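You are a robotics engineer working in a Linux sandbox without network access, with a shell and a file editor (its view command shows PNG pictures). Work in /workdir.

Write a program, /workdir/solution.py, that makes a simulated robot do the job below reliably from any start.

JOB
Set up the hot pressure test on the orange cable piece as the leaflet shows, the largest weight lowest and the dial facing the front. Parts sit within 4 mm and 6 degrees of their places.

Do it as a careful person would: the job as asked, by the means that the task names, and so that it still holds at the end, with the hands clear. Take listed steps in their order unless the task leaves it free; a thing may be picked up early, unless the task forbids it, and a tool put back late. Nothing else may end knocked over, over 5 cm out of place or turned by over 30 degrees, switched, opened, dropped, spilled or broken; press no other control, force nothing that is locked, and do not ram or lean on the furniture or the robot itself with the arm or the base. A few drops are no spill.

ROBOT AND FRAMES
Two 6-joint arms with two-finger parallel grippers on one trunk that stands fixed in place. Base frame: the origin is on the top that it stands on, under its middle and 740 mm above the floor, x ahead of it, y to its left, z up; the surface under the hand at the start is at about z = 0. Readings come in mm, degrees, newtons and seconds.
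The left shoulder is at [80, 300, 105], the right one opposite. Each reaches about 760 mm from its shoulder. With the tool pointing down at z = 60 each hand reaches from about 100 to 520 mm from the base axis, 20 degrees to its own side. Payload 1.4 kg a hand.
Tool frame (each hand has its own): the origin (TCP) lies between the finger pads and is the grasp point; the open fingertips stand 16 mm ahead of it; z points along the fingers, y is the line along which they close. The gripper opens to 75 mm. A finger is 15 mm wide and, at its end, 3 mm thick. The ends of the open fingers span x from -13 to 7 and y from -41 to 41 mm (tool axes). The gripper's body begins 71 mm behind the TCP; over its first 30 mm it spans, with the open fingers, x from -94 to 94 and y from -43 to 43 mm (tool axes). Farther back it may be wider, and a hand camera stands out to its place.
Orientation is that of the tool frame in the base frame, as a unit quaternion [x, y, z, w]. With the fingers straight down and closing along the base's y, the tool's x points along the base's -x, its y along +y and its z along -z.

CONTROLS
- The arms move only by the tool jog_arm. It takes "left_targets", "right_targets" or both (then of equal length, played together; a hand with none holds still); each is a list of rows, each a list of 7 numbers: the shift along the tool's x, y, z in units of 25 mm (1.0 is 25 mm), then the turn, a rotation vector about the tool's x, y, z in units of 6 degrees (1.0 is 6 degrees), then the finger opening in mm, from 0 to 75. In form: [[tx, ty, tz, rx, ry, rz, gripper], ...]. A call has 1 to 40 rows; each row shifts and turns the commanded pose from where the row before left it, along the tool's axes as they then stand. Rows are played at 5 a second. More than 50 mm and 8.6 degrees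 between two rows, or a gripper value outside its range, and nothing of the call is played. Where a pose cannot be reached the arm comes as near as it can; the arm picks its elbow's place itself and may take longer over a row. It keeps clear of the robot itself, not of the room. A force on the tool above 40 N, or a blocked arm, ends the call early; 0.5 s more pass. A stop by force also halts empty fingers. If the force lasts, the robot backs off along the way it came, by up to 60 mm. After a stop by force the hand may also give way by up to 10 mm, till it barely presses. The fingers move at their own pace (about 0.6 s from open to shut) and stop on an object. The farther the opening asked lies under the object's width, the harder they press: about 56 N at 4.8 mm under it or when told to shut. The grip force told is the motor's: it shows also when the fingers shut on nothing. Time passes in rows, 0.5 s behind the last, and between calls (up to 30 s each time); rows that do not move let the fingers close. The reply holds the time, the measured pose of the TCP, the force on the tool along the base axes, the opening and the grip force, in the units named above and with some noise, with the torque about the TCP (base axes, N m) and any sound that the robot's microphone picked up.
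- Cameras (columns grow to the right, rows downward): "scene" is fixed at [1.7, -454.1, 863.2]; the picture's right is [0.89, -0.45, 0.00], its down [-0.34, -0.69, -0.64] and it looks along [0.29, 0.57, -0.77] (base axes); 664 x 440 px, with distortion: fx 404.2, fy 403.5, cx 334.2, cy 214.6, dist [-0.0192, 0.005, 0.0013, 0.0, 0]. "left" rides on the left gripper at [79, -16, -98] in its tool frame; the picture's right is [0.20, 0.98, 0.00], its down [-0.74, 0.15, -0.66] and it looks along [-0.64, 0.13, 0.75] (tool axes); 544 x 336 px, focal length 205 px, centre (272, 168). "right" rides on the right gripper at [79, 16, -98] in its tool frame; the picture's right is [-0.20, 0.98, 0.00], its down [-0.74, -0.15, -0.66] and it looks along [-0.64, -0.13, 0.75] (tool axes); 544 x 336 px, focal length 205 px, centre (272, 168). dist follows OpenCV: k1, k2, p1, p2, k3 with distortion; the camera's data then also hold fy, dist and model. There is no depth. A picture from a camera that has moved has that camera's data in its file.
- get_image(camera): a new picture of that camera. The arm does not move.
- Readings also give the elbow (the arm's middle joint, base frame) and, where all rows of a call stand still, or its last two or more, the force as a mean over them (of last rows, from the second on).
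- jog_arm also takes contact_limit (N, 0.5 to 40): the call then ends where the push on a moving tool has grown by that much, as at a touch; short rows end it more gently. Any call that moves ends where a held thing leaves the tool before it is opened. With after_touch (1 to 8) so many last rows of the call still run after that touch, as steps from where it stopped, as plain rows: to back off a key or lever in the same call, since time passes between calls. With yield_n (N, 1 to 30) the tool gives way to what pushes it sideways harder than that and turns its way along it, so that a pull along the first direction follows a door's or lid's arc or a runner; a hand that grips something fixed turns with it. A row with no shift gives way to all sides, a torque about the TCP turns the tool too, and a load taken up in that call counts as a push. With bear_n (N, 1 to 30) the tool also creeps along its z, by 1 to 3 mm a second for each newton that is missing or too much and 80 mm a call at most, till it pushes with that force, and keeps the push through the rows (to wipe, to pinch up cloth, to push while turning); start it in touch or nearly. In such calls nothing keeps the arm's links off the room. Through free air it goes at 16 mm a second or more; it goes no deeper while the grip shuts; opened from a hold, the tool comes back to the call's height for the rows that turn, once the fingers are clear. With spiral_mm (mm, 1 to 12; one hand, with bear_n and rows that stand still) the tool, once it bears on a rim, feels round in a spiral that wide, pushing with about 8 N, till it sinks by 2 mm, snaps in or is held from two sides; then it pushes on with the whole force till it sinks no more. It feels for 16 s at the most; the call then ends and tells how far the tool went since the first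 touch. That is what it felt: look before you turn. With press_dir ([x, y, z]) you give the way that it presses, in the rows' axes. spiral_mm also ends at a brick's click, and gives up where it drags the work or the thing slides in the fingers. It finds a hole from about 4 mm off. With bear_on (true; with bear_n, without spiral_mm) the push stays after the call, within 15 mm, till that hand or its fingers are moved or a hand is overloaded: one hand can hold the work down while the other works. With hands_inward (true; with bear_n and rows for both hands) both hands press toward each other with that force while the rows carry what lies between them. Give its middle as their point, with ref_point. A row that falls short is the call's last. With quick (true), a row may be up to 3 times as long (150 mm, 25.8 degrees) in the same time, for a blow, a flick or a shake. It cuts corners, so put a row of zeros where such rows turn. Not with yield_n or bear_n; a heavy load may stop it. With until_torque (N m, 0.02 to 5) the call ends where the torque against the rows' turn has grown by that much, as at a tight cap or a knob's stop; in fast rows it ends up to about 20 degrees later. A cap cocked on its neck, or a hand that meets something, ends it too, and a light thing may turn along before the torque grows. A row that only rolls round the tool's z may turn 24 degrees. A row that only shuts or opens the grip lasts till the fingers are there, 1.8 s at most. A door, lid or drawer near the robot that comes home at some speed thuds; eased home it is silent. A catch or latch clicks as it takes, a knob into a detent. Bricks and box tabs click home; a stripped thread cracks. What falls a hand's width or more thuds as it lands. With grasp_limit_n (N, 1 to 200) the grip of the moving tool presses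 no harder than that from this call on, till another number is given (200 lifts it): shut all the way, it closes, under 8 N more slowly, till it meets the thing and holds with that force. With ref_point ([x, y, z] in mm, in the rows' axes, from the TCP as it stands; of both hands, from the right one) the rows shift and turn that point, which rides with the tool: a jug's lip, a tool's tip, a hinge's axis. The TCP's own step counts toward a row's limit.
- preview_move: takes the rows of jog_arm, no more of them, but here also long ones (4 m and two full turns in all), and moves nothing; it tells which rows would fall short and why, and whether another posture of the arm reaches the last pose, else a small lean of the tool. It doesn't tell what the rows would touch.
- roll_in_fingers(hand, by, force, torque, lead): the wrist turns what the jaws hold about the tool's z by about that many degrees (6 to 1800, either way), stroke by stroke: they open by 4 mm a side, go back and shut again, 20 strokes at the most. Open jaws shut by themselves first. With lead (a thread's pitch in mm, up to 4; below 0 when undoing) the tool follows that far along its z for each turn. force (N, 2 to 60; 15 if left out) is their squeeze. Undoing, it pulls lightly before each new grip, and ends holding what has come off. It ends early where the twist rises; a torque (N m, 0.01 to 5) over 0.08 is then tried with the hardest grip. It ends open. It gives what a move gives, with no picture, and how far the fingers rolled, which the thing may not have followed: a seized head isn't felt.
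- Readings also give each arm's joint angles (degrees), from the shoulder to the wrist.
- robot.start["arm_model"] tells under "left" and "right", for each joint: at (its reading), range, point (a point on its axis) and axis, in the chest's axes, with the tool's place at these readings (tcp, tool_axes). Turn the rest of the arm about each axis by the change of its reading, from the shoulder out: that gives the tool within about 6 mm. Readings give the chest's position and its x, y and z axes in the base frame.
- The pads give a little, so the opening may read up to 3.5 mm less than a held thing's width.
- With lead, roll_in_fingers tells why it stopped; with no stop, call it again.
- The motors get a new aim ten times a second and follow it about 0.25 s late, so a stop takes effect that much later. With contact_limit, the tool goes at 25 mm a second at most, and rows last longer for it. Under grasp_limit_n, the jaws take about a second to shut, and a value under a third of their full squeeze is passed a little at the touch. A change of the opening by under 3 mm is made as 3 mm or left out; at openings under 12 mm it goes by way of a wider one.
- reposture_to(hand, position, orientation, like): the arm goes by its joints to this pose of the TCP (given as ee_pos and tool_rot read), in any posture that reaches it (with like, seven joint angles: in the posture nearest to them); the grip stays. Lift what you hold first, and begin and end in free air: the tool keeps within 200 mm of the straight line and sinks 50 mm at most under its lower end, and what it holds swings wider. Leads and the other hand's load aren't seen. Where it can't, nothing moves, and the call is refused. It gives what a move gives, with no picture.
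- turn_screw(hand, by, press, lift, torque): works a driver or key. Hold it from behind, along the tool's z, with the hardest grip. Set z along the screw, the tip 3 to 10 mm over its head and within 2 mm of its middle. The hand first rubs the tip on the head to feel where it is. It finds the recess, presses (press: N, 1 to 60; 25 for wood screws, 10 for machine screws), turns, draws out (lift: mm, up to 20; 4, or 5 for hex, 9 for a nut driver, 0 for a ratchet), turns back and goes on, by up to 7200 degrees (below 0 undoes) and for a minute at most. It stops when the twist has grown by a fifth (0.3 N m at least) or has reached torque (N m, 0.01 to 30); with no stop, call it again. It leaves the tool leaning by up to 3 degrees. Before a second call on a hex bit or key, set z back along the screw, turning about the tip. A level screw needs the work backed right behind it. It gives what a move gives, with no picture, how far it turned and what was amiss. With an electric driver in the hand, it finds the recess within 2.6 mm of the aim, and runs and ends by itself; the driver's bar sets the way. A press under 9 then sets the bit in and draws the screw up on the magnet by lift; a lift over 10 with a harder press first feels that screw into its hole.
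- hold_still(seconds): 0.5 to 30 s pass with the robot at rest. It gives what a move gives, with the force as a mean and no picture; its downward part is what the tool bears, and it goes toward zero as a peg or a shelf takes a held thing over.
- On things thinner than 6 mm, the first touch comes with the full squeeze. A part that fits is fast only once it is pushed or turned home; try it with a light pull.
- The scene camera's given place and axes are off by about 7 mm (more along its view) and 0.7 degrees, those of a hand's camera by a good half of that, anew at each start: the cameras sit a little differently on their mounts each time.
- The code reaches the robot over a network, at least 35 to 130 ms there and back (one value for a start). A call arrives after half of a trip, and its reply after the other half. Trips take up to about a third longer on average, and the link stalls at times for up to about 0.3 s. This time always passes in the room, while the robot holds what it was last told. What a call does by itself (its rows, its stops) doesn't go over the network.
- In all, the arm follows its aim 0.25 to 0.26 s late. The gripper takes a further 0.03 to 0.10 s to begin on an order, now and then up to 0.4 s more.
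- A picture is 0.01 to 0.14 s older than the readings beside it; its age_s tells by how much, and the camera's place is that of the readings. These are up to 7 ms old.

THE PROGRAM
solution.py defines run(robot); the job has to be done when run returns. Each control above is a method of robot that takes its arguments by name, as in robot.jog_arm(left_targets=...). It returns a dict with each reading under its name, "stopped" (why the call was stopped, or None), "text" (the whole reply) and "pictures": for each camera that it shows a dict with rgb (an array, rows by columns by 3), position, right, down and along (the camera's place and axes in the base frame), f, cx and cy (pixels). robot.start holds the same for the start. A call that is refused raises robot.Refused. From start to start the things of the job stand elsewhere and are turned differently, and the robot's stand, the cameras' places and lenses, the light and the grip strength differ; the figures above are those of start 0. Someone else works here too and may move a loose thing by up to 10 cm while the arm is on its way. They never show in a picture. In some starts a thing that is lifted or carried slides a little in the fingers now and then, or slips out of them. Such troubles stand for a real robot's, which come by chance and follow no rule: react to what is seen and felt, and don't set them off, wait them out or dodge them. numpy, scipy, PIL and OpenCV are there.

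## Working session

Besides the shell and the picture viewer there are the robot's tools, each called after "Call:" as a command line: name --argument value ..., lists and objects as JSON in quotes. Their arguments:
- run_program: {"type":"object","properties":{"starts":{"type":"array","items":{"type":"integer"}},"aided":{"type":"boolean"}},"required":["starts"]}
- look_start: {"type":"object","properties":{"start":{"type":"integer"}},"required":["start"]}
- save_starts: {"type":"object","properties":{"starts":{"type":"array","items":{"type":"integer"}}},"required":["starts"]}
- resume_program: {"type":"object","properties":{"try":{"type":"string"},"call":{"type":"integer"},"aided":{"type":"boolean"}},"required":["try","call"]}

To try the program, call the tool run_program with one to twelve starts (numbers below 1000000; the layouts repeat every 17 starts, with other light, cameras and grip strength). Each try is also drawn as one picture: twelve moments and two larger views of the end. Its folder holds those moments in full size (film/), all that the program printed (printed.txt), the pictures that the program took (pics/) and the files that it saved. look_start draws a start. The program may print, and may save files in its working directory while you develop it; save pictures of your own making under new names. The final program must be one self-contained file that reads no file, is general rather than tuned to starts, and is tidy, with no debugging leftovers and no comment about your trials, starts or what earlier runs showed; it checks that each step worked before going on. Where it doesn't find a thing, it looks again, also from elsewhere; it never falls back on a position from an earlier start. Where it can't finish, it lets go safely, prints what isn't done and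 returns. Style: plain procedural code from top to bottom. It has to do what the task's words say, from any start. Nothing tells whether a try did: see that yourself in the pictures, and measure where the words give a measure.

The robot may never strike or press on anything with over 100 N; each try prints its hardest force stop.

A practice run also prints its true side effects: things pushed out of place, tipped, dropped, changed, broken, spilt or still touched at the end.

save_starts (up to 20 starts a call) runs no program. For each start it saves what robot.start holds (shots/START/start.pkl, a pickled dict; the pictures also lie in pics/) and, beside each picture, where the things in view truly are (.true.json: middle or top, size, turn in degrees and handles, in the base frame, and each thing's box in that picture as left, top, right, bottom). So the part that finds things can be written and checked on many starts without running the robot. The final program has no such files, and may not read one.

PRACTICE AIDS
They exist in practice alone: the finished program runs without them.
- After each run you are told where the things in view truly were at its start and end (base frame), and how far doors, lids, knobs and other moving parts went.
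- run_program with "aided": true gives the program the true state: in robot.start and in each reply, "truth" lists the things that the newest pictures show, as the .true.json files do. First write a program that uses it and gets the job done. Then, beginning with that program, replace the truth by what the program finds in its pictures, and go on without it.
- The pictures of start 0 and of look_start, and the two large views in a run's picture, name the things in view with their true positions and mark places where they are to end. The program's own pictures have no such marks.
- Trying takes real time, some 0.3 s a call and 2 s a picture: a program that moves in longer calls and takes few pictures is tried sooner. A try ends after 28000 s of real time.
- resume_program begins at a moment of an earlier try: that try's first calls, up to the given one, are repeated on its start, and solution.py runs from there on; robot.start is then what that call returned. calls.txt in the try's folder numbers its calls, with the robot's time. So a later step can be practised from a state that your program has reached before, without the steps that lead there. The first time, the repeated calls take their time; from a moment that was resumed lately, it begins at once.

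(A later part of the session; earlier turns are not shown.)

```bash
cd /workdir && cat src/b_see.py
```

```text
# ---------------------------------------------------------------- pictures

def ramp(values, zero, one):
    return np.clip((values - zero) / (one - zero), 0, 1)


def project(hand, points):
    focal, cx, cy = ARMS[hand]['lens']
    return points[..., :2] / np.maximum(points[..., 2:], 1) * focal + [cx, cy]


def rays_through(hand, pixels):
    focal, cx, cy = ARMS[hand]['lens']
    return np.concatenate([(pixels - [cx, cy]) / focal, np.ones(pixels.shape[:-1] + (1,))], -1)


def on_level(hand, pixels, height):
    """Where the rays through these pixels meet a level plane, and how far they go to it."""
    camera = camera_of(hand)
    rays = unit(rays_through(hand, pixels)) @ camera[:3, :3].T
    way = (height - camera[2, 3]) / np.minimum(rays[..., 2], -1e-3)
    return camera[:3, 3] + way[..., None] * rays, np.abs(way)


def develop(hand, rgb):
    """A picture with maps of how well each pixel suits each colour, white-balanced on the green top."""
    soft = cv2.GaussianBlur(rgb.astype(np.float32), (0, 0), 0.6) + 1
    pixels = np.dstack(np.meshgrid(np.arange(0, rgb.shape[1], 4), np.arange(0, rgb.shape[0], 4)))
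    sample = soft[::4, ::4]
    green = (sample[..., 1] > np.maximum(1.04 * sample[..., 2], sample[..., 0])) & (sample[..., 1] > 55)
    green &= (on_level(hand, pixels, 0)[1] < 600) & (sample[..., 2] > 0.6 * sample[..., 1])
    if green.sum() > 200:
        ARMS[hand]['top colour'] = np.median(sample[green], 0)
    balanced = soft * np.float32([115, 145, 120] / ARMS[hand].get('top colour', np.array([115, 145, 120])))
    hue, saturation, value = cv2.split(cv2.cvtColor(balanced, cv2.COLOR_RGB2HSV))
    hue = (hue + 30) % 360 - 30
    vivid = ramp(saturation, 0.22, 0.36) * ramp(saturation * value, 7, 16)

    def band(a, b, c, d):
        return vivid * np.minimum(ramp(hue, a, b), ramp(hue, d, c))

    maps = np.zeros((ROBOT + 1,) + hue.shape, np.float32)
    tint = np.log(balanced / np.float32([115, 145, 120]))
    off = np.hypot(tint[..., 0] - tint[..., 1], tint[..., 2] - tint[..., 1])
    maps[TABLE] = ramp(off, 0.2, 0.09) * ramp(value, 70, 100)
    maps[BLUE] = band(175, 195, 235, 250)
    maps[RED] = band(-25, -15, 7, 12)
    maps[ORANGE] = band(4, 9, 21, 26)
    maps[WOOD] = np.maximum(band(19, 24, 37, 43), band(19, 24, 50, 65) * ramp(value, 130, 100))
    maps[BRASS] = band(30, 36, 66, 85)
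    maps[STEEL] = np.clip(1 - maps[TABLE] - np.maximum(maps[BLUE], band(-25, -15, 66, 85)), 0, 1)
    maps[PALE] = maps[STEEL] * ramp(value, 75, 110)
    maps[DARK] = ramp(value, 90, 55)
    return dict(hand=hand, soft=soft * np.float32(145 / np.median(soft[..., 1].max(1))), maps=maps)


def in_picture(picture, pixels, border=3):
    height, width = picture['soft'].shape[:2]
    return ((pixels > border) & (pixels < [width - 1 - border, height - 1 - border])).all(-1)


def suits(picture, colour, pixels):
    _, height, width = picture['maps'].shape
    at = np.rint(pixels).astype(int)
    return picture['maps'][colour, at[..., 1].clip(0, height - 1), at[..., 0].clip(0, width - 1)]


def scenery(hand, names):
    """What the camera has before it: shape, pose in the camera, and the margin that it hides."""
    back = inverse(camera_of(hand))
    other = 'left' if hand == 'right' else 'right'
    scene = [(hand_shape(ARMS[h]['gap']), back @ pose_of(h), margin) for h, margin in ((hand, 1.5), (other, 10))]
    return scene + [(FRAMEWORK + arm_shape(other), back, 8)] + [
        (SHAPES[name], back @ pose_of(name), -0.3) for name in names]


def cast(scene, rays):
    """How far along each ray the first solid lies, and its colour."""
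    nearest, colours = np.full(len(rays), np.inf), np.full(len(rays), TABLE)
    slopes = rays[:, :2] / rays[:, 2:]
    for shape, pose, grow in scene:
        eye, local = inverse(pose)[:3, 3], rays @ pose[:3, :3]
        for solid in shape:
            ends = carry(pose, solid['corners'])
            span = ends[:, :2] / np.maximum(ends[:, 2:], 1)
            if (ends[:, 2].max() < 0 or (span.min(0) > slopes.max(0) + 0.05).any()
                    or (span.max(0) < slopes.min(0) - 0.05).any()):
                continue
            t = entry(solid, eye, local, grow)
            colours[t < nearest] = solid['colour']
            nearest = np.minimum(nearest, t)
    return nearest, colours


def silhouette(picture, shape, pose):
    """Mask of the pixels that a shape takes up at this pose in the camera, with a small margin."""
    mask = np.zeros(picture['soft'].shape[:2], np.uint8)
    for ends in (carry(pose, solid['corners']) for solid in shape):
        if ends[:, 2].min() > 5:
            cv2.fillConvexPoly(mask, cv2.convexHull(np.rint(project(picture['hand'], ends)).astype(np.int32)), 1)
    return widened(mask, 2)


def widened(mask, pixels):
    return cv2.dilate(np.uint8(mask), np.ones((2 * pixels + 1, 2 * pixels + 1))) > 0


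def covered(picture, names):
    """Mask of the pixels that the robot and these things take up."""
    hand = picture['hand']
    height, width = picture['soft'].shape[:2]
    if 'robot' not in picture:
        pixels = np.dstack(np.meshgrid(np.arange(1.5, width, 4), np.arange(1.5, height, 4)))
        hit = np.isfinite(cast(scenery(hand, []), rays_through(hand, pixels.reshape(-1, 2)))[0])
        picture['robot'] = widened(cv2.resize(np.uint8(hit.reshape(pixels.shape[:2])), (width, height)), 2)
    return np.any([picture['robot']] + [silhouette(picture, shape, pose) for shape, pose, _ in scenery(hand, names)[3:]], 0)


def backdrop(picture, taken):
    """Mask of the stretches without green that are too wide to be a part, such as the leaflet and the wall."""
    hand, (height, width) = picture['hand'], taken.shape
    scale = on_level(hand, np.dstack(np.meshgrid(np.arange(width), np.arange(height))), 0)[1] / ARMS[hand]['lens'][0]
    green = cv2.morphologyEx(np.uint8(picture['maps'][TABLE] > 0.5), cv2.MORPH_OPEN, np.ones((3, 3))) > 0
    core = (distance_transform_edt(~green) * scale > 48) & ~taken
    return distance_transform_edt(~core) * scale < 52


def contour(picture, shape, pose, scene):
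    """The visible outline: points, normals in the picture, the colours due on both sides, and the solids."""
    hand = picture['hand']
    spacing = max(np.linalg.norm(pose[:3, 3]), 100) / ARMS[hand]['lens'][0] * 2.5
    points, directions, solids = outline(shape, inverse(pose)[:3, 3], spacing)
    seen = carry(pose, points)
    pixels = project(hand, seen)
    along = project(hand, seen + 0.1 * directions @ pose[:3, :3].T) - pixels
    normals = unit(along)[:, ::-1] * [1, -1]
    keep = np.flatnonzero((seen[:, 2] > 25) & in_picture(picture, pixels) & (np.hypot(*along.T) * seen[:, 2] > 4))
    sides = np.zeros((2, 0), int)
    if len(keep):
        rays = np.vstack([rays_through(hand, pixels[keep] + side * normals[keep]) * seen[keep, 2:]
                          for side in (0, -1.5, 1.5)])
        nearest, colours = (a.reshape(3, -1) for a in cast(scene + [(shape, pose, -0.3)], rays))
        clear = (nearest[0] > 1) & ((nearest[1:] > 1) | (colours[1:] != ROBOT)).all(0)
        keep, sides = keep[clear], colours[1:, clear]
    return points[keep], normals[keep], sides, solids[keep]


def find_edges(picture, pixels, normals, sides, reach):
    """Look along each normal for the edge: its offset in pixels and how convincing it is."""
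    pitch = max(0.5, reach / 10)
    offsets = np.arange(-round(reach / pitch) - 5, round(reach / pitch) + 6) * pitch
    line = pixels[:, None] + offsets[:, None] * normals[:, None]
    profile = 0
    for aside in (-0.8, 0, 0.8):
        at = np.float32(line + aside * normals[:, None, ::-1] * [1, -1])
        profile = profile + cv2.remap(picture['soft'], at[..., 0], at[..., 1], cv2.INTER_CUBIC,
                                      borderMode=cv2.BORDER_REPLICATE) / 3
    change = profile[:, 2:] - profile[:, :-2]
    grey = change.mean(2, keepdims=True)
    strength = np.sqrt(np.sum((change - 0.65 * grey) ** 2, 2))
    before, here, after = strength[:, 3:-5], strength[:, 4:-4], strength[:, 5:-3]
    lean = suits(picture, sides[0][:, None], line) - suits(picture, sides[1][:, None], line)
    count = here.shape[1]
    split = sum(lean[:, 5 - k:5 - k + count] - lean[:, 5 + k:5 + k + count] for k in (2, 3, 4)) / 3
    plain = (sides[0] == sides[1])[:, None]
    benefit = np.where((sides == STEEL).any(0), 0.55, 0.25)[:, None]
    merit = here / (here + 4) * np.where(plain, 0.5 * (reach < 5), np.clip(benefit + split, 0.05, 1))
    merit = merit * (here >= before) * (here >= after) * in_picture(picture, line[:, 5:-5], 1)
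    best = np.arange(len(pixels)), (merit * np.exp(-(offsets[5:-5] / reach) ** 2)).argmax(1)
    fine = (before - after)[best] / np.minimum((before - 2 * here + after)[best], -1e-6)
    return offsets[5:-5][best[1]] + pitch / 2 * fine.clip(-1, 1), merit[best]


def pixel_slopes(hand, seen, normals, origin):
    """How far points move along their normals for each entry of a step about origin."""
    push = np.c_[normals, -np.sum(normals * seen[:, :2], 1) / seen[:, 2]] * ARMS[hand]['lens'][0] / seen[:, 2:]
    return np.c_[push, np.radians(np.cross(seen - origin, push))]


def fit(picture, shape, start, prior, scene, widest=20):
    """Fit a shape's pose in the camera to the picture's edges, from start with covariance prior."""
    hand, pose, reach = picture['hand'], start, None
    firmness = np.linalg.inv(prior + 1e-6 * np.eye(6))
    for attempt in range(12):
        if attempt % 3 == 0:
            points, normals, sides, solids = contour(picture, shape, pose, scene)
        if len(points) < 12:
            return dict(count=0, score=0, evidence=0, pose=pose)
        seen = carry(pose, points)
        slopes = pixel_slopes(hand, seen, normals, pose[:3, 3])
        if reach is None:
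            reach = np.clip(3 * np.sqrt(np.sum(slopes @ prior * slopes, 1).max()), 3, widest)
        offsets, merit = find_edges(picture, project(hand, seen), normals, sides, max(reach, 2))
        noise, step, gone = max(reach / 4, 0.4), np.zeros(6), step_between(start, pose)
        for _ in range(3):
            weights = merit ** 2 / (noise ** 2 + (offsets - slopes @ step) ** 2) / 2
            information, pull = slopes.T * weights @ slopes, slopes.T * weights @ offsets
            step = np.linalg.solve(information + firmness, pull - firmness @ gone)
        pose = moved(pose, step)
        if reach < 1.3:
            break
        reach *= 0.85 if np.abs(slopes @ step).max() > reach / 2 else 0.6
    telling = (sides[0] != sides[1]) & (sides != MIRROR).all(0)
    match = ramp(merit * ramp(np.abs(offsets - slopes @ step), 1.5, 0.6), 0.15, 0.45)[telling]
    shares = np.bincount(solids[telling])[solids[telling]] ** -0.5
    return dict(pose=pose, information=information, pull=pull + information @ gone, count=len(match),
                score=match @ shares / (shares.sum() + 0.1), evidence=np.sum(match - 0.45), misfit=gone @ firmness @ gone)


def calibrate_seat(picture):
    """Learn where the camera sits from the outlines of the open fingers."""
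    hand = picture['hand']
    strokes = [([6.4, 2.6, 17], [6.5, 7.4, -10.7], 6), ([6.5, 7.4, -10.7], [6.6, 22.5, -47.5], 14),
               ([-46, 0, -46], [-7.5, 0, 14], 14), ([6, -0.1, 16], [6.4, 2.6, 17], 1)]
    points, directions = [], []
    for side in (-1, 1):
        for a, b, count in strokes:
            a, b = ((np.array(p) + [0, ARMS[hand]['gap'] / 2, 0]) * [1, side, 1] for p in (a, b))
            points.append(a + np.outer((np.arange(count) + 1) / (count + 1), b - a))
            directions.append(np.tile(side * unit(b - a), (count, 1)))
    points, directions = np.vstack(points), np.vstack(directions)
    start, by_state = linearised(lambda state: inverse(camera_seat(hand, state)))
    prior, pose, grey = by_state @ COVARIANCE @ by_state.T, start, picture['soft'].mean(2)
    firmness = np.linalg.inv(prior)
    for reach in (16, 12, 8, 5, 3, 2, 2):
        seen = carry(pose, points)
        pixels = project(hand, seen)
        normals = unit(project(hand, seen + 0.1 * directions @ pose[:3, :3].T) - pixels)[:, ::-1] * [-1, 1]
        slopes = pixel_slopes(hand, seen, normals, pose[:3, 3])
        reach = min(reach, 2 + 3 * np.sqrt(np.sum(slopes @ prior * slopes, 1).max()))
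        along = np.arange(-reach - 1, reach + 1.1, 0.5)
        at = np.float32(pixels[:, None] + along[:, None] * normals[:, None])
        profile = cv2.remap(grey, at[..., 0], at[..., 1], cv2.INTER_CUBIC)
        rise = profile[:, 2:] - profile[:, :-2]
        before, here, after = rise[:, :-2], rise[:, 1:-1], rise[:, 2:]
        merit = np.maximum(here, 0) * (here >= before) * (here >= after) / (profile[:, :-4] + 20)
        best = np.arange(len(points)), merit.argmax(1)
        fine = (before - after)[best] / np.minimum((before - 2 * here + after)[best], -1e-6)
        offsets, step, gone = along[2:-2][best[1]] + fine.clip(-1, 1) / 4, np.zeros(6), step_between(start, pose)
        for _ in range(4):
            weights = ramp(merit[best], 0.05, 0.3) / ((reach / 5) ** 2 + (offsets - slopes @ step) ** 2) / 2
            information, pull = slopes.T * weights @ slopes, slopes.T * weights @ offsets
            step = np.linalg.solve(information + firmness, pull - firmness @ gone)
        pose = moved(pose, step)
    if np.mean(np.abs(offsets - slopes @ step) < 0.6) > 0.6:
        absorb(by_state, information, pull + information @ gone, np.diag([.15, .15, .4, .1, .1, .1]) ** 2)


# ---------------------------------------------------------------- finding things

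# How each thing may lie on the top, the colour to look for, and a point of it that has this colour.
UPRIGHT = np.eye(4)
LIES = {
    'base': [UPRIGHT], 'holder': [UPRIGHT], 'rest': [UPRIGHT],
    'bridge': [UPRIGHT, shift(z=12) @ turn('x', 90), shift(z=22) @ turn('x', 180)],
    'cable': [shift(z=31), shift(z=11)],
    'yoke': [UPRIGHT, turn('x', 23), shift(z=11.4) @ turn('x', 90)],
    'gauge': [shift(z=10) @ turn('x', -90), shift(z=10) @ turn('x', 90)],
}
LIES.update({name: [UPRIGHT] for name in WEIGHTS})
LIES.update({name: [shift(z=6) @ turn('x', 90)] for name in RODS})
MARKS = {BLUE: ['base'], WOOD: ['holder', 'rest'], RED: ['bridge'], ORANGE: ['cable'],
         BRASS: ['yoke', *WEIGHTS], STEEL: ['gauge', *RODS]}
HOLES = dict(zip(RODS, (-60, -10)))
LABEL = np.array([[x, y, 12] for x in (-72, -62, -52, -42, -32) for y in (-43, -31)], float)
GRID = np.dstack(np.meshgrid(np.arange(-500, 1000, 10), np.arange(-1100, 1100, 10), [0], indexing='ij'))
FOOT_DISTANCE = np.hypot(GRID[..., 0] - 60, np.abs(GRID[..., 1]) - 300)
HOME = (FOOT_DISTANCE < 170) | ((np.abs(GRID[..., 0] - 170) < 320) & (np.abs(GRID[..., 1]) < 380))
WITHIN_REACH = ramp(FOOT_DISTANCE, 680, 560) * ramp(FOOT_DISTANCE, 50, 80)
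ROOM = dict(looks=np.zeros(HOME.shape), green=np.zeros(HOME.shape), leads=np.zeros(HOME.shape),
            unseen=np.ones(HOME.shape), front=0, dropped=False)


def cells_of(points):
    cells = np.clip(np.rint((points - GRID[0, 0])[..., :2] / 10), 0, np.array(HOME.shape) - 1).astype(int)
< truncated lines 278-379 >
..., np.linspace(start, end, 6) + side * np.array(across))))
                 for side in (-1, 1)]
        one, two = (cv2.remap(shade, *at.reshape(-1, 6, 2).transpose(2, 0, 1), cv2.INTER_LINEAR) for at in sides)
        return np.tanh(np.abs((one - two).mean(1)).reshape(5, -1) / 0.4 + 0.07)

    tip = contrast([0, -2, 153], [0, 2, 153], [0, 0, 1])
    flanks = [contrast([0, y, 140], [0, y, 150], [0, 0.8, 0]) for y in (-4, 4)]
    collar = np.maximum(*[contrast([4, -4, z], [4, 4, z], [0, 0, 0.8]) for z in (135.7, 137.2)])
    shoulder = np.maximum(*[contrast([0, y - 0.5, 137], [0, y + 0.5, 137], [0, 0, 1.2]) for y in (-5, 5)])
    scores = np.prod([tip, *flanks, collar, shoulder], 0).max(0) ** 0.2
    picture['slide'] = slides[scores.argmax()], scores.max(), scores[np.abs(slides) < 4].max()  # dev
    if pose_of(name)[2, 2] > 0.7 and scores.max() > max(0.68, 1.25 * scores[np.abs(slides) < 4].max()):
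        trace('      slid', *map(float, picture['slide']))  # dev
        displace(name, shift(z=-slides[scores.argmax()]))


def track(picture, name):
    """Fit a known thing where it is expected and learn from it. True, False, or None if it can't be told."""
    hand = picture['hand']
    start, slopes = expected_view(hand, name)
    far = np.linalg.norm(start[:3, 3])
    if far > 620:
        return None
    scene = scenery(hand, [other for other in present() if other != name])
    prior = slopes @ COVARIANCE @ slopes.T + trust_floor(name, start)
    vague = np.trace(prior[:3, :3]) > (far / 25) ** 2
    good = 0.65 if vague else 0.46 if name in ('gauge', *RODS) else 0.56
    result = fit(picture, SHAPES[name], start, prior, scene)
    own = slopes[:, SLOT[name]]
    wide = prior + own * stray_spread(name) ** 2 @ own.T
    seconds = [dict(fit(picture, SHAPES[name], start @ change, wide, scene), change=change)
               for change in strays(name, result)]
    second = max((s for s in seconds if s['score'] > good + 0.08 and s['misfit'] < 20),
                 key=lambda s: s['evidence'], default=result)
    if second['evidence'] > max(1.1 * result['evidence'], 3) + (4 if name in RODS or result['score'] < good else 9):
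        trace('      strayed', name, second['change'][:3, 3], second['evidence'], result['evidence'], second['score'])  # dev
        displace(name, second['change'])
        result, (start, slopes) = second, expected_view(hand, name)
    picture['fits'][name] = result
    if result['count'] < (45 if vague else 15):
        return None
    if result['score'] < good or result['misfit'] > 40:
        return False if result['count'] > 25 and result['score'] < good - 0.15 else None
    absorb(slopes, result['information'], result['pull'], trust_floor(name, start))
    return True


def guesses(picture, name, colour, pixels, taken):
    """The likeliest poses on the top of a thing that shows as this patch of colour."""
    hand, random = picture['hand'], np.random.default_rng(0)
    back = inverse(camera_of(hand))
    points, colours = FILLING[name]
    marked = points if colour == STEEL else points[colours == colour]
    found = []
    for odd, lie in enumerate(LIES[name][:1 if name in ('bridge', 'cable') and not ROOM['dropped'] else None]):
        poses = turn('z', random.uniform(0, 360, 1500)) @ lie
        anchors = carry(poses, random.choice(marked, 1500)[:, None])[:, 0]
        poses = frame(on_level(hand, random.choice(pixels, 1500), anchors[:, 2])[0] - anchors) @ poses
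        for spread in (1, 0.4, 0):
            at = project(hand, carry(back @ poses, points))
            known = in_picture(picture, at, 0)
            index = np.rint(np.where(known[..., None], at, 0)).astype(int)
            known &= ~taken[index[..., 1], index[..., 0]]
            agree = np.maximum(suits(picture, np.where(colours == MIRROR, STEEL, colours), at), suits(picture, colour, at))
            scores = np.where(known, agree, 0.6).mean(1)
            poses = poses[np.argsort(-scores)[:40]]
            if spread:
                poses = moved(np.repeat(poses, 12, 0), random.normal(size=(480, 6)) * [5, 5, 0, 0, 0, 8] * spread)
        middles = carry(poses, points).mean(1)
        apart = np.abs(step_between(poses[0], poses)[:, 5]) + np.linalg.norm(middles - middles[0], axis=1) > 25
        if scores.max() > 0.55:
            found += [(pose, odd > 0) for pose in [poses[0], *poses[apart][:int(name not in WEIGHTS)]]]
    return found


def try_poses(picture, name, poses):
    """Fits of a thing from these first poses, with their merit. What is partly hidden counts for less."""
    hand = picture['hand']
    scene, axes = scenery(hand, present()), np.kron(np.eye(2), camera_of(hand)[:3, :3].T)
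    results = []
    for pose, odd in poses:
        start, slopes = linearised(lambda state: inverse(camera_of(hand, state)) @ pose)
        prior = slopes @ COVARIANCE @ slopes.T + axes @ np.diag(np.square(lying_spread(name))) @ axes.T
        load = [(SHAPES[n], start @ inverse(pose_of(name)) @ pose_of(n), 1) for n in borne_by(name)]
        result = fit(picture, SHAPES[name], start, prior, scene + load, 9)
        seen = carry(result['pose'], FILLING[name][0])
        shown = np.mean(in_picture(picture, project(hand, seen)) & (cast(scene, seen)[0] > 1))
        shortfall = max(0, (0.6 if name in ('bridge', *FIXTURES) else 0.88) - shown)
        merit = result['score'] - 3 / (result['count'] + 5) - 2 * shortfall - 0.04 * odd
        results.append(dict(result, name=name, first=pose, merit=merit))
    return results


def convincing(picture, result):
    """Whether a fit may be taken for the thing. The holder is told from the yoke's rest by its rods."""
    name = result['name']
    if result['merit'] < (0.78 if name in ('rest', *RODS) else 0.73 if name in WEIGHTS else 0.62) or result['misfit'] > 20:
        return False
    if name == 'holder' and name not in THINGS:
        return bool(rods_in(picture, result['pose'], RODS))
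    if name in MARKS[STEEL] + MARKS[BRASS]:
        alike = picture['maps'][[PALE] if name in MARKS[STEEL] else [BRASS, WOOD]].max(0) * ~covered(picture, present())
        mask = silhouette(picture, SHAPES[name], result['pose'])
        ring = widened(mask, 4) & ~mask
        if alike[ring].sum() >= 0.3 * ring.sum():
            return False
    if ROOM['dropped'] and name not in FIXTURES:
        cells = cells_of(carry(camera_of(picture['hand']) @ result['pose'], FILLING[name][0]))
        return ROOM['space'][cells].min() > -15
    return True


def adopt(picture, result):
    """Enter a newly found thing, at the place of its fit."""
    name, first, hand = result['name'], result['first'], picture['hand']
    if name in THINGS and name in ('base', 'holder') and (pose_of(name)[:3, 0] @ first[:3, 0]) < 0:
        first, result['pose'] = first @ turn('z', 180), result['pose'] @ turn('z', 180)
    if name == 'holder' and 'rest' in THINGS and np.linalg.norm((pose_of('rest') - first)[:3, 3]) < 70:
        THINGS['rest']['lost'] = True
    put(name, None, first, lying_spread(name))
    ROOM['leads'][np.linalg.norm(GRID - first[:3, 3], axis=2) < 150] = 0
    start, slopes = expected_view(hand, name)
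    absorb(slopes, result['information'], result['information'] @ step_between(start, result['pose']),
           trust_floor(name, start))
    picture['fits'][name] = result
    picture['seen'][name] = True


def search(picture):
    """Look for the things that are not accounted for among the unexplained patches of colour."""
    hand, green = picture['hand'], picture['maps'][TABLE] > 0.5
    for colour, marked in MARKS.items():
        names = [name for name in marked if name in missing() and (name not in RODS or ROOM['dropped'])]
        if not names:
            continue
        doubtful = {'rest'} if colour == WOOD and 'holder' not in THINGS else set()
        taken = covered(picture, set(present()) - doubtful)
        if colour == STEEL:
            taken |= backdrop(picture, taken)
        patches = cv2.morphologyEx(np.uint8((picture['maps'][colour] > 0.5) & ~taken), cv2.MORPH_OPEN, np.ones((3, 3)))
        _, labels, stats, centres = cv2.connectedComponentsWithStats(patches)
        for k in np.argsort(-stats[1:, 4])[:14] + 1:
            patch = (labels == k) & ~taken
            spot, way = on_level(hand, centres[k], 10)
            area = patch.sum() * (way / ARMS[hand]['lens'][0]) ** 2
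            ring = widened(patch, 6) & ~patch & ~taken
            if (way > 560 or patch.sum() < 25 or not 120 < area < (60000 if colour in (BLUE, WOOD) else 12000)
                    or np.hypot(spot[0] - 60, abs(spot[1]) - 300) > 720 or green[ring].sum() < 0.15 * ring.sum()):
                continue
            pixels = np.argwhere(patch)[:, ::-1].astype(float)
            results = [result for name in names if name in missing()
                       for result in try_poses(picture, name, guesses(picture, name, colour, pixels, taken))]
            results.sort(key=lambda result: -result['merit'] - (result['name'] == 'holder'))
            picture['tried'] += results[:1]  # dev
            best = next((result for result in results if convincing(picture, result)), None)
            if best:
                adopt(picture, best)
                taken |= covered(picture, [best['name']])
            elif any(result['score'] > 0.6 for result in results):
                ROOM['leads'][np.linalg.norm(GRID - spot, axis=2) < 70] = 1


def rods_in(picture, holder, names):
    """The seats of these rods in the holder at this pose in the camera, if they show in its holes."""
    scene = scenery(picture['hand'], set(present()) - {'holder', 'rest'}) + [(SHAPES['holder'], holder, -0.3)]
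    options = []
    for way in (1, -1):
        seats = {name: shift(way * HOLES[name], 0, 6) for name in names}
        results = [fit(picture, ROD, holder @ seat, np.diag([5.] * 3 + [2.] * 3), scene, 6) for seat in seats.values()]
        options.append((min(result['score'] * (result['count'] > 25) for result in results), seats))
    (worse, _), (better, seats) = sorted(options, key=lambda option: option[0])
    return seats if better > 0.5 and better > worse + 0.15 else {}


def search_holder(picture):
    """Look for missing rods in the holder's holes."""
    names = [name for name in RODS if name in missing()]
    if names and picture['seen'].get('holder'):
        for name, seat in rods_in(picture, expected_view(picture['hand'], 'holder')[0], names).items():
            put(name, 'holder', seat, [1, 1, 0.5, 1.2, 1.2, 1])
            picture['seen'][name] = track(picture, name)


def read_label(picture):
    """Add up the evidence on which side of the base its yellow label is."""
    hand = picture['hand']
    scene = scenery(hand, present())
    for way in (1, -1):
        seen = carry(inverse(camera_of(hand)) @ pose_of('base'), LABEL * [way, way, 1])
        pixels = project(hand, seen)
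        clear = in_picture(picture, pixels) & (cast(scene, seen)[0] > 1)
        ROOM['front'] += way * np.sum(clear * (suits(picture, BRASS, pixels) - suits(picture, BLUE, pixels)))


def read_dial(picture):
    """The dial has ten numerals and the back is plain: turn the gauge round if it was taken the wrong way."""
    hand = picture['hand']
    pose = inverse(camera_of(hand)) @ pose_of('gauge') @ shift(z=21)
    eye, angles = inverse(pose)[:3, 3], np.radians(np.arange(0, 360, 6))
    rings = np.arange(14, 19)[:, None, None] * np.c_[np.cos(angles), 0 * angles, np.sin(angles)]
    seen = carry(pose, rings.reshape(-1, 3) + [0, 10 * np.sign(eye[1]), 0])
    pixels = project(hand, seen)
    clear = in_picture(picture, pixels) & (cast(scenery(hand, set(present()) - {'gauge'}), seen)[0] > 1)
    clear = clear.reshape(5, -1).all(0)
    shade = np.log(cv2.remap(picture['soft'][..., 1], *np.float32(pixels).T.reshape(2, 5, -1), cv2.INTER_LINEAR) + 1)
    ripple = np.clip(shade - (np.roll(shade, 3, 1) + np.roll(shade, -3, 1)) / 2, -0.2, 0.2)
    numerals = np.abs(ripple * clear @ np.exp(10j * angles)).max() / max(clear.sum(), 1)
    across = 34 * ARMS[hand]['lens'][0] * abs(eye[1]) / (eye @ eye)
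    if clear.mean() > 0.6 and ((numerals > 0.04 and across > 8) if eye[1] > 0 else (numerals < 0.02 and across > 15)):
        trace('      gauge flipped', numerals, across)  # dev
        displace('gauge', turn('z', 180))
        track(picture, 'gauge')


def map_room(picture):
    """Where the top has not shown green, a wall or the leaflet may stand: note how far each spot is from that."""
    hand = picture['hand']
    seen = carry(inverse(camera_of(hand)), GRID)
    pixels = project(hand, seen)
    far = np.linalg.norm(seen, axis=2)
    valid = (seen[..., 2] > 30) & (far < 8 * camera_of(hand)[2, 3]) & (far < 900) & in_picture(picture, pixels)
    index = np.rint(pixels[valid]).astype(int)
    ROOM['unseen'] *= 1 - 0.35 * valid * ramp(far, 600, 450)
    valid[valid] = ~covered(picture, list(THINGS))[index[:, 1], index[:, 0]]
    ROOM['unseen'] *= 1 - 0.7 * valid * ramp(far, 600, 450)
    ROOM['looks'] += valid
    ROOM['green'] += valid & (suits(picture, TABLE, pixels) > 0.9)
    free = (ROOM['green'] > 0.25 * ROOM['looks']) | (HOME & (ROOM['looks'] == 0)) | (FOOT_DISTANCE < 120)
    for name in THINGS:
        if THINGS[name]['on'] is None:
            local = carry(inverse(pose_of(name)), GRID + [0, 0, 8])
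            free |= np.min([distance(solid, local) for solid in SHAPES[name]], 0) < 25
    blocked = cv2.morphologyEx(np.uint8(~free), cv2.MORPH_CLOSE, np.ones((3, 3)))
    blocked = cv2.morphologyEx(blocked, cv2.MORPH_OPEN, np.ones((9, 9)))
    ROOM['space'] = 10 * (distance_transform_edt(1 - blocked) - distance_transform_edt(blocked))


def interpret(hand, rgb):
    """Learn all that a picture of this hand tells. Gives, for each thing in view, whether it was where expected."""
    picture = dict(develop(hand, rgb), seen={}, fits={}, tried=[])
    arm = ARMS[hand]
    if arm['gap'] > 70 and arm.get('calibrations', 0) < 5:
        arm['calibrations'] = arm.get('calibrations', 0) + 1
        calibrate_seat(picture)
    COVARIANCE[SLOT[hand], SLOT[hand]] += np.diag(np.r_[0.01 * ARM_SPREAD[:18], 0.3 * ARM_SPREAD[WANDER], [0] * 6] ** 2)
    for name in set(RODS) & set(borne_by(hand)):
        check_slide(picture, name)
    seen = picture['seen']
    for name in [name for name in NAMES if name in THINGS] * 2:
        seen[name] = seen.get(name) or track(picture, name)
    for name in seen:
        if seen[name] or (seen[name] is False and THINGS[name]['on'] not in ('base', *ARMS)):
            THINGS[name]['lost'] = not any(seen[other] for other in (name, *borne_by(name)))
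    search(picture)
    search_holder(picture)
    for name in (name for name in seen if seen[name] is not None):
        THINGS[name]['sightings'] += seen[name]
        THINGS[name]['misses'] = 0 if seen[name] else THINGS[name]['misses'] + 1
    if seen.get('base'):
        read_label(picture)
    if seen.get('gauge'):
        read_dial(picture)
    map_room(picture)
    return picture
```

```bash
cd /workdir && sed -n 276,382p src/b_see.py
```

```text
def cells_of(points):
    cells = np.clip(np.rint((points - GRID[0, 0])[..., :2] / 10), 0, np.array(HOME.shape) - 1).astype(int)
    return cells[..., 0], cells[..., 1]


def lying_spread(name):
    if name == 'yoke':
        return [40, 40, 4, 10, 10, 30]
    if name == 'cable':
        return [40, 40, 3, 1.5, 1.5, 30]
    if name in FIXTURES:
        return [40, 40, 0.3, 0.2, 0.2, 30]
    return [40, 40, 0.6, 0.8, 0.8, 30]


def filling(shape):
    """Points spread through each sizeable solid of a shape, with their colours."""
    random = np.random.default_rng(0)
    points, colours = [], []
    for solid in shape:
        ends = solid['corners']
        inside = random.uniform(ends.min(0), ends.max(0), (200, 3))
        inside = inside[distance(solid, inside) < -0.8][:int(np.ptp(ends, axis=0).max() / 4) + 5]
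        points += list(inside)
        colours += [solid['colour']] * len(inside)
    return np.array(points), np.array(colours)


FILLING = {name: filling(shape) for name, shape in SHAPES.items()}


def trust_floor(name, pose):
    """The least error of one picture's fit: larger along the view and for rough things."""
    sight, far = unit(pose[:3, 3]), np.linalg.norm(pose[:3, 3])
    floor = np.diag([(0.1 + far / 1500) ** 2] * 3 + [(0.2 + far / 1000) ** 2] * 3)
    floor[:3, :3] += np.outer(sight, sight) * (far * far / 2500 / np.ptp(corners(SHAPES[name]), axis=0).max() * 3) ** 2
    return floor * (4 if name in ('holder', 'rest', 'cable') else 1)


def expected_view(hand, name):
    return linearised(lambda state: inverse(camera_of(hand, state)) @ pose_of(name, state))


def missing():
    return [name for name in NAMES if name not in THINGS or THINGS[name]['lost']]


def present():
    gone = missing()
    return [name for name in NAMES if name not in gone and THINGS[name]['on'] not in gone]


def borne_by(bearer):
    return [name for name in THINGS if THINGS[name]['on'] == bearer]


def stray_spread(name):
    """How far a thing may have slid or been nudged on its bearer, unseen."""
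    on = THINGS[name]['on']
    if on in ARMS:
        return np.array([5, 0.5, 5, 2, 10, 2])
    return np.array([1, 1, 3, 2, 2, 2]) if on else np.minimum(lying_spread(name), [7, 7, 2, 6, 6, 8])


def displace(name, change):
    """Take a thing to lie otherwise than was thought, by this change in its own axes."""
    THINGS[name]['pose'] = moved(THINGS[name]['pose'], MEAN[SLOT[name]]) @ change
    MEAN[SLOT[name]] = 0
    loosen(name, stray_spread(name))


def strays(name, result):
    """Other ways in which a thing may lie, as changes in its own axes. A rod's flanks fit in all of them."""
    on, pose, along = THINGS[name]['on'], pose_of(name), np.array([0, -36, -18, 18, 36])
    changes = []
    if result['count'] <= 25:
        return changes
    if name in RODS and on not in FIXTURES:
        changes += [*shift(z=along)] if on else [*shift(z=along), *shift(z=153 + along) @ turn('x', 180)]
    elif result['score'] > 0.75:
        pass
    elif on:
        changes += [*frame(np.outer([0, -9, 9, 18] if on in ARMS else [0, -6, -12], -pose[2, :3]))]
    elif name == 'gauge':
        changes += [*shift(z=21) @ turn('y', np.arange(0, 360, 24)) @ shift(z=-21)]
    else:
        changes += [*shift(along[:1 if name in WEIGHTS else None])]
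    if name == 'yoke' and on is None and pose[2, 2] < 0.5:
        changes += [shift(z=37) @ turn('x', 180)]
    if on in ARMS and result['score'] < 0.6:
        in_hand, angles = inverse(pose_of(on)) @ pose, np.array([-24, -16, -8, 8, 16, 24])
        changes += [*inverse(in_hand) @ turn('y', 2 * angles) @ in_hand, *turn('z', angles)]
    return changes


def check_slide(picture, name):
    """A slide hardly shows on a held rod's flanks, so find its spigot between the fingers."""
    hand, shade = picture['hand'], np.log(picture['soft'].mean(2) + 8)
    slides, pose = np.arange(-12, 52), inverse(camera_of(hand)) @ pose_of(name)
    x, y, _ = inverse(pose)[:3, 3]
    poses = pose @ turn('z', np.degrees(np.arctan2(y, x))) @ shift(0, np.linspace(-1.5, 1.5, 5)[:, None], 1 - slides)

    def contrast(start, end, across):
        sides = [np.float32(project(hand, carry(poses, np.linspace(start, end, 6) + side * np.array(across))))
                 for side in (-1, 1)]
        one, two = (cv2.remap(shade, *at.reshape(-1, 6, 2).transpose(2, 0, 1), cv2.INTER_LINEAR) for at in sides)
        return np.tanh(np.abs((one - two).mean(1)).reshape(5, -1) / 0.4 + 0.07)
```

```bash
cd /workdir && cat src/c_move.py; cat wrap.py
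```

```text
# ---------------------------------------------------------------- keeping clear

OTHER = {'left': 'right', 'right': 'left'}
SKIN = {name: np.vstack([outline(shape, np.array(eye), 12)[0] for eye in ([900, 0, 900], [0, 900, 900])])
        for name, shape in SHAPES.items()}
TUCKED = np.array([0, -22, 90, 84, 0, 0.])
MIDDLE = np.array([200, 0, 0])
# The rest has two pegs, at either end.
BULK = dict(SHAPES, rest=SHAPES['rest'] + [post(x, 12, 34, 9, WOOD) for x in (-90, -20, 20, 90)])
# The room round its feet and its pole that the robot will not enter.
KEEP_OFF = [[post(-20, 0, 900, 36, ROBOT), post(-20, 0, 105, 52, ROBOT)]] + [
    [cylinder([60, y, 0], [60, y, 135], 62, ROBOT), cylinder([60, y, 0], [60, y, 180], 50, ROBOT),
     box((24, 96), (y - 108, y + 108), (0, 58), ROBOT)] for y in (-300, 300)]


def hand_balls(hand, gap):
    """Balls (x, y, z, radius) that make up a hand, in its tool frame."""
    balls = []
    for z in (16.5, 11, 5, *range(-3, -68, -9)):
        far, near, thick = (np.interp(-z, -FINGER[:, 0], FINGER[:, k]) for k in (1, 2, 3))
        balls += [[x, side * (gap / 2 + y), z, 0] for x in np.linspace(far, near, int((near - far) / 12) + 2)
                  for side in (-1, 1) for y in (0, np.interp(x, [far, near], [min(thick, 14), thick]))]
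    wide = max(gap / 2 + 12, 36)
    balls += [[x, y, -82, 19] for x in np.linspace(-80, -6, 6) for y in np.linspace(-wide, wide, 6)]
    balls += [[-44, 0, z, 37] for z in (-115, -140, -165)]
    lens = camera_seat(hand)[:3] @ [0, 0, -12, 1]
    return np.array(balls + [[*p, 10] for p in np.linspace([-12, 0, -112], lens, 9)] + [[*lens, 22]])


def spine(hand, q):
    """Points along an arm from its elbow to its fingers, for each set of joint angles."""
    at = [(arm_foot(hand) @ f)[..., None, :3, 3] for f in links(q)[1:]]
    share = np.arange(4)[:, None] / 4
    return np.concatenate([a + share * (b - a) for a, b in zip(at, at[1:])] + at[-1:], -2)


def clearance(hand, q, gap, ignore=(), floor=0):
    """How far an arm and its load stay from all else, for each set of joint angles. Fingertips may go lower."""
    balls = hand_balls(hand, gap)
    tips = np.flatnonzero(balls[:, 2] > 10)
    for name in set(borne_by(hand)) - set(ignore):
        points = carry(inverse(pose_of(hand)) @ pose_of(name), SKIN[name])
        balls = np.vstack([balls, np.c_[points, np.zeros(len(points))]])
    points = np.concatenate([carry(true_tool(hand, q), balls[:, :3]), spine(hand, q)[:, :8]], 1)
    points[:, tips, 2] += 6
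    # The leaflet leans back, so there is more room higher up.
    inward = unit((MIDDLE - points) * [1, 1, 0]) * np.minimum(points[..., 2:] / 2.2, 45)
    space = np.maximum(ROOM['space'][cells_of(points)], ROOM['space'][cells_of(points + inward)])
    gaps = np.minimum(points[..., 2] - floor, space + 10)
    obstacles = [(BULK[name], pose_of(name)) for name in THINGS
                 if name not in ignore and THINGS[name]['on'] != hand]
    obstacles += [(shape, np.eye(4)) for shape in KEEP_OFF]
    if OTHER[hand] not in ignore:
        obstacles += [(arm_shape(OTHER[hand]), np.eye(4)), (hand_shape(75), pose_of(OTHER[hand]))]
    low, high = points.min(1), points.max(1)
    for shape, pose in obstacles:
        ends = carry(pose, corners(shape))
        start, end = ends.min(0) - 65, ends.max(0) + 65
        rows = np.flatnonzero(((high > start) & (low < end)).all(1))
        row, column = np.nonzero(((points[rows] > start) & (points[rows] < end)).all(2))
        near = rows[row], column
        local = carry(inverse(pose), points[near])
        gaps[near] = np.min([gaps[near]] + [distance(solid, local) for solid in shape], 0)
    return (gaps - np.r_[balls[:, 3], np.full(8, 42)]).min(1)


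def joint_line(hand, start, end, pace):
    """Joint angles from start (left out) to end, so that the hand goes by pace mm at most."""
    travel = np.linalg.norm(np.diff(spine(hand, np.linspace(start, end, 5)), axis=0), axis=2).sum(0).max()
    count = int(max(travel, 3 * np.abs(end - start)[3:].sum()) / pace) + 1
    return np.linspace(start, end, count + 1)[1:]


def raised(hand, q):
    """This posture, and some with the hand higher up and nearer to the arm's foot."""
    inward = -turn('z', q[0])[:3, 0]
    steps = np.array([up * np.array([0, 0, 1]) + back * inward for up in (45, 100, 170) for back in (0, 70, 150)])
    options = np.clip(joint_angles(frame(steps) @ links(q)[-1]), LOWEST + 3, HIGHEST - 3)
    return [q, *options[np.isfinite(options).all(1)]]


def route(hand, goal, floor=0):
    """Joint angles at the corners of the clearest short way to the goal, or None."""
    start, gap = ARMS[hand]['q'], ARMS[hand]['gap']
    least = min(clearance(hand, np.array([start, goal]), gap, floor=floor).min() - 1, 8)

    def cost(a, b):
        room = clearance(hand, joint_line(hand, a, b, 14), gap, floor=floor)
        return np.sum(1 + (40 / np.maximum(room, 2)) ** 3) if room.min() > least else np.inf

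    firsts = [(q, cost(start, q) if k else 0) for k, q in enumerate(raised(hand, start))]
    lasts = [(q, cost(q, goal) if k else 0) for k, q in enumerate(raised(hand, goal))]
    options = [(there + back, len(joint_line(hand, a, b, 14)), a, b) for a, there in firsts for b, back in lasts]
    best, way = np.inf, None
    for ends, length, a, b in sorted(options, key=lambda option: option[0] + option[1]):
        if ends + 1.5 * length < best:
            total = ends + cost(a, b)
            if total < best:
                best, way = total, [a, b, goal]
    return way


# ---------------------------------------------------------------- moving

# For friction each joint trails its command: by LEAD times the way it has gone, and by PLAY at most.
LEAD = np.array([.6, 1.5, .9, .6, .7, .8])
PLAY = np.array([.2, .5, .45, .42, .4, .2])
ROW_UNITS = np.array([25, 25, 25, 6, 6, 6])


def jog(robot, hand, commands):
    """Send commanded poses as rows. False if the robot stopped on the way or a row fell short."""
    arm = ARMS[hand]
    for first in range(0, len(commands), 40):
        chain = np.array([arm['command'], *commands[first:first + 40]])
        steps = step_between(np.eye(4), inverse(chain[:-1]) @ chain[1:]) / ROW_UNITS
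        reply = robot.jog_arm(**{hand + '_targets': np.c_[steps, np.full(len(steps), arm['opening'])].tolist()})
        take_readings(reply)
        arm['command'] = chain[-1]
        if reply['stopped'] or 'out of reach' in reply['text']:
            print(f'The {hand} arm stopped:', reply['stopped'] or 'out of reach')
            arm.update(command=arm['reading'], doubt=1)
            return False
    return True


def follow(robot, hand, path, free=True):
    """Go through these joint angles, leading each joint by its play. In free air, learn from where it ends."""
    arm = ARMS[hand]
    lead, aims = np.zeros(6), []
    for before, q in zip([arm['q'], *path], path):
        lead = np.clip(lead + LEAD * (q - before), -PLAY, PLAY)
        aims.append(q + lead)
    commands = [arm['command']]
    for pose in arm_foot(hand) @ links(np.array(aims))[-1]:
        commands += list(straight(commands[-1], pose, 45, 8))
    if not jog(robot, hand, commands[1:] + commands[-1:]):
        return False
    if free:
        off = np.linalg.norm(step_between(arm_foot(hand) @ links(path[-1])[-1], arm['reading'])[:3])
        if off > 6 and np.linalg.norm(arm['force']) > 10:
            print(f'The {hand} arm has met something.')
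            return False
        if arm['force'][2] > 5:
            return True
        doubt = arm.get('doubt', 0.3)
        error = np.clip(arm['q'] - path[-1], -2, 2)
        arm.update(command=arm_foot(hand) @ links(aims[-1] + doubt * error)[-1], doubt=max(0.3, 0.6 * doubt))
    return True


def grip(robot, hand, opening):
    opening = float(np.clip(opening, 0, 75))
    if opening == 0 or opening != ARMS[hand]['opening']:
        ARMS[hand]['opening'] = opening
        jog(robot, hand, [ARMS[hand]['command']] * 4)


def slide(robot, hand, tool, pace=8, free=True):
    """Move the tool on a straight line."""
    path = angles_for(hand, straight(pose_of(hand), tool, pace, pace / 3))
    if not np.isfinite(path).all():
        return False
    return follow(robot, hand, np.clip(path, LOWEST, HIGHEST), free)


def settle(robot, hand, tool, tolerance, point=(0, 0, 0)):
    """Correct until this point of the tool is within tolerance of its aim. Gives the miss; height counts for less."""
    def miss():
        return np.linalg.norm((carry(tool, [point]) - carry(pose_of(hand), [point])) * [1, 1, 0.5])

    for attempt in range(9):
        if miss() < tolerance + 0.25 * max(attempt - 3, 0) or (attempt and ARMS[hand]['force'][2] > 5):
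            break
        if not slide(robot, hand, tool):
            return np.inf
    return miss()


def travel(robot, hand, goal, floor=0):
    """Take an arm to these joint angles by a clear way."""
    way = route(hand, goal, floor)
    if way is None:
        return False
    path = np.vstack([joint_line(hand, a, b, 22) for a, b in zip([ARMS[hand]['q'], *way], way)])
    return follow(robot, hand, path)


def make_room(robot, hand, postures, floor=0):
    """Fold the other arm away if it stands near these postures of this one."""
    other = OTHER[hand]
    needed = spine(hand, postures).reshape(-1, 3)
    options = np.vstack([ARMS[other]['q'], TUCKED + np.outer(np.arange(-100, 101, 20), [1, 0, 0, 0, 0, 0])])
    apart = np.linalg.norm(spine(other, options)[:, :, None] - needed, axis=3).min((1, 2))
    if apart[0] > 240:
        return
    merit = np.minimum(apart, 380) - 0.3 * np.abs(options[:, 0])
    merit -= 6 * np.maximum(60 - clearance(other, options, ARMS[other]['gap'], [hand], floor), 0)
    for k in np.argsort(-merit)[:4]:
        if k == 0 or travel(robot, other, options[k], floor):
            return


def go(robot, hand, goal, floor=0):
    if not joint_room(goal) > -1:
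        return False
    make_room(robot, hand, np.linspace(ARMS[hand]['q'], goal, 6), floor)
    return travel(robot, hand, goal, floor)


def rise(robot, hand):
    """Lift a hand straight up from its first pose, leaning it no more than its wrist needs."""
    start, swing = ARMS[hand]['reading'], ARMS[hand]['q'][0]
    leans = turn('z', swing) @ turn('y', -np.arange(45)) @ turn('z', -swing)
    path = []
    for up in np.arange(8, 232 - start[2, 3], 8):
        options = joint_angles(inverse(arm_foot(hand)) @ frame(start[:3, 3] + [0, 0, up], (leans @ start)[:, :3, :3]))
        path.append(options[np.argmax(joint_room(options) > 1.5)])
    follow(robot, hand, path)


# ---------------------------------------------------------------- looking

def look(robot, hand):
    """Take a picture with this hand and learn from it."""
    picture = robot.get_image(camera=hand)['pictures'][hand]
    note_tool(hand, camera_reading(picture) @ inverse(ARMS[hand]['seat']))
    return interpret(hand, picture['rgb'])


def viewpoints(hand, random, count=1200):
    """Joint angles of random postures that hold the camera over the top."""
    swing, out, up, lean, aside, roll = random.uniform([-125, 120, 140, -5, -45, -100], [125, 470, 340, 65, 45, 100],
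                                                       (count, 6)).T
    tools = turn('z', swing) @ shift(out, 0, up) @ turn('y', -lean) @ turn('x', aside) @ DOWN @ turn('z', roll)
    q = joint_angles(tools)
    return q[joint_room(q) > 3]


def view_gains(hand, q, interest):
    """How much of the interesting ground the camera would show, beside its own fingers."""
    cells = interest[::4, ::4] > 0.01
    seen = carry(inverse(true_tool(hand, q) @ camera_seat(hand)), GRID[::4, ::4][cells])
    across, along = np.moveaxis(seen[..., :2] / np.maximum(seen[..., 2:], 1), -1, 0)
    shown = (np.abs(across) < 1.15) & (along > -0.7) & (along < -0.05) & (seen[..., 2] > 50)
    return (shown * ramp(np.linalg.norm(seen, axis=2), 560, 400)) @ interest[::4, ::4][cells]


def explore(robot, wanted, interest, views):
    """Look from one new place after another, over the ground of most interest, until the wanted things are known."""
    random = np.random.default_rng(int(ROOM['looks'].sum()))
    for _ in range(views):
        if set(wanted) <= set(present()):
            break
        floor = 0 if set(NAMES) <= set(THINGS) else 80 if set(RODS) <= set(THINGS) else 165
        ground = interest * ROOM['unseen'] * (1 + 30 * ROOM['leads']) * ramp(ROOM['space'], -250, 0)
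        options = []
        for hand in SIDE:
            q = viewpoints(hand, random)
            gains = view_gains(hand, q, ground / ground.max()) / (1 + np.abs(q - ARMS[hand]['q']).sum(1) / 500)
            gains *= clearance(hand, q, ARMS[hand]['gap'], [OTHER[hand]], floor) > 45
            options += [(gains[k], hand, q[k]) for k in np.argsort(-gains)[:3] if gains[k] > 0]
        for _, hand, q in sorted(options, key=lambda option: -option[0]):
            if go(robot, hand, q, floor):
                look(robot, hand)
                break
    return set(wanted) <= set(present())


def watch(robot, hand, spot):
    """Bring the other hand's camera to see this spot from above and from the side of this hand's view."""
    other = OTHER[hand]
    q = viewpoints(other, np.random.default_rng(int(ROOM['looks'].sum())), 12000)
    cameras = true_tool(other, q) @ camera_seat(other)
    seen = carry(inverse(cameras), spot + np.array([[0, 0, 0], [0, 0, 30], [0, 0, -15]]))
    across, along = (seen[:, 0, :2] / np.maximum(seen[:, 0, 2:], 1)).T
    sight, first = unit(spot - cameras[:, :3, 3]), unit((spot - camera_of(hand)[:3, 3]) * [1, 1, 0])
    gains = (np.abs(across) < 0.8) * (along > -0.55) * (along < -0.15) * ramp(-sight[:, 2], 0.15, 0.4)
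    gains *= (1.1 - (sight @ first) ** 2) * (1 - sight[:, 2] ** 4) / np.maximum(np.linalg.norm(seen[:, 0], axis=1), 220) ** 2
    best = np.argsort(-gains)[:min(np.count_nonzero(gains), 150)]
    for k in best[clearance(other, q[best], ARMS[other]['gap']) > 50] if len(best) else ():
        back = inverse(cameras[k])
        robot_parts = [(hand_shape(ARMS[hand]['gap']), back @ pose_of(hand), 5), (FRAMEWORK + arm_shape(hand), back, 8)]
        if (cast(robot_parts, seen[k])[0] > 1).all() and travel(robot, other, q[k]):
            trace('watch', seen[k, 0], sight[k], first)  # dev
            return True
    return False


# ================================================================ dev wrapper
import pickle, time, traceback
np.set_printoptions(precision=1, suppress=True, linewidth=200)
LOG = []; NCALL = [0]; T0 = time.time(); TRUTH = {}; TRACE = open('trace.txt', 'w'); _print = print
def print(*a):
    _print(*a); trace('PRINT', *a)
def trace(*a):
    _print('[%d %.0fs]' % (NCALL[0], time.process_time()), *[round(float(x), 2) if isinstance(x, (float, np.floating)) else x for x in a], flush=True, file=TRACE)
def state():
    return pickle.dumps(dict(MEAN=MEAN, COVARIANCE=COVARIANCE.astype(np.float64), ARMS=ARMS, THINGS=THINGS, SOCKETS=SOCKETS, ROOM={k: (v.astype(np.float16) if isinstance(v, np.ndarray) else v) for k, v in ROOM.items()}))
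class Logged:
    def __init__(s, r): s.r = r; s.start = r.start; s.Refused = r.Refused
    def __getattr__(s, n):
        f = getattr(s.r, n)
        def g(**k):
            r = f(**k); NCALL[0] += 1
            LOG.append((n, k, dict(r), NCALL[0]))
            return r
        return g
_run, _interpret = run, interpret
STATES = []
def interpret(hand, rgb):
    import zlib
    STATES.append((NCALL[0], hand, zlib.compress(state(), 1)))
    p = _interpret(hand, rgb)
    if DEBUG: trace('   look', len(STATES) - 1, hand[0], ' '.join('%s%s%.0f/%d' % (n[:3], {True: '+', False: '-', None: '?'}[v], 100 * p['fits'][n]['score'], p['fits'][n]['count']) for n, v in p['seen'].items() if n in p['fits'] and (v is not None or p['fits'][n]['count'] > 14)))
    return p
DEBUG = True
def run(robot):
    try:
        _run(Logged(robot))
    except Exception:
        print(traceback.format_exc())
    finally:
        trace('end')
        pickle.dump(dict(start=dict(robot.start), log=LOG, states=STATES, final=state()), open('log.pkl', 'wb'))
```

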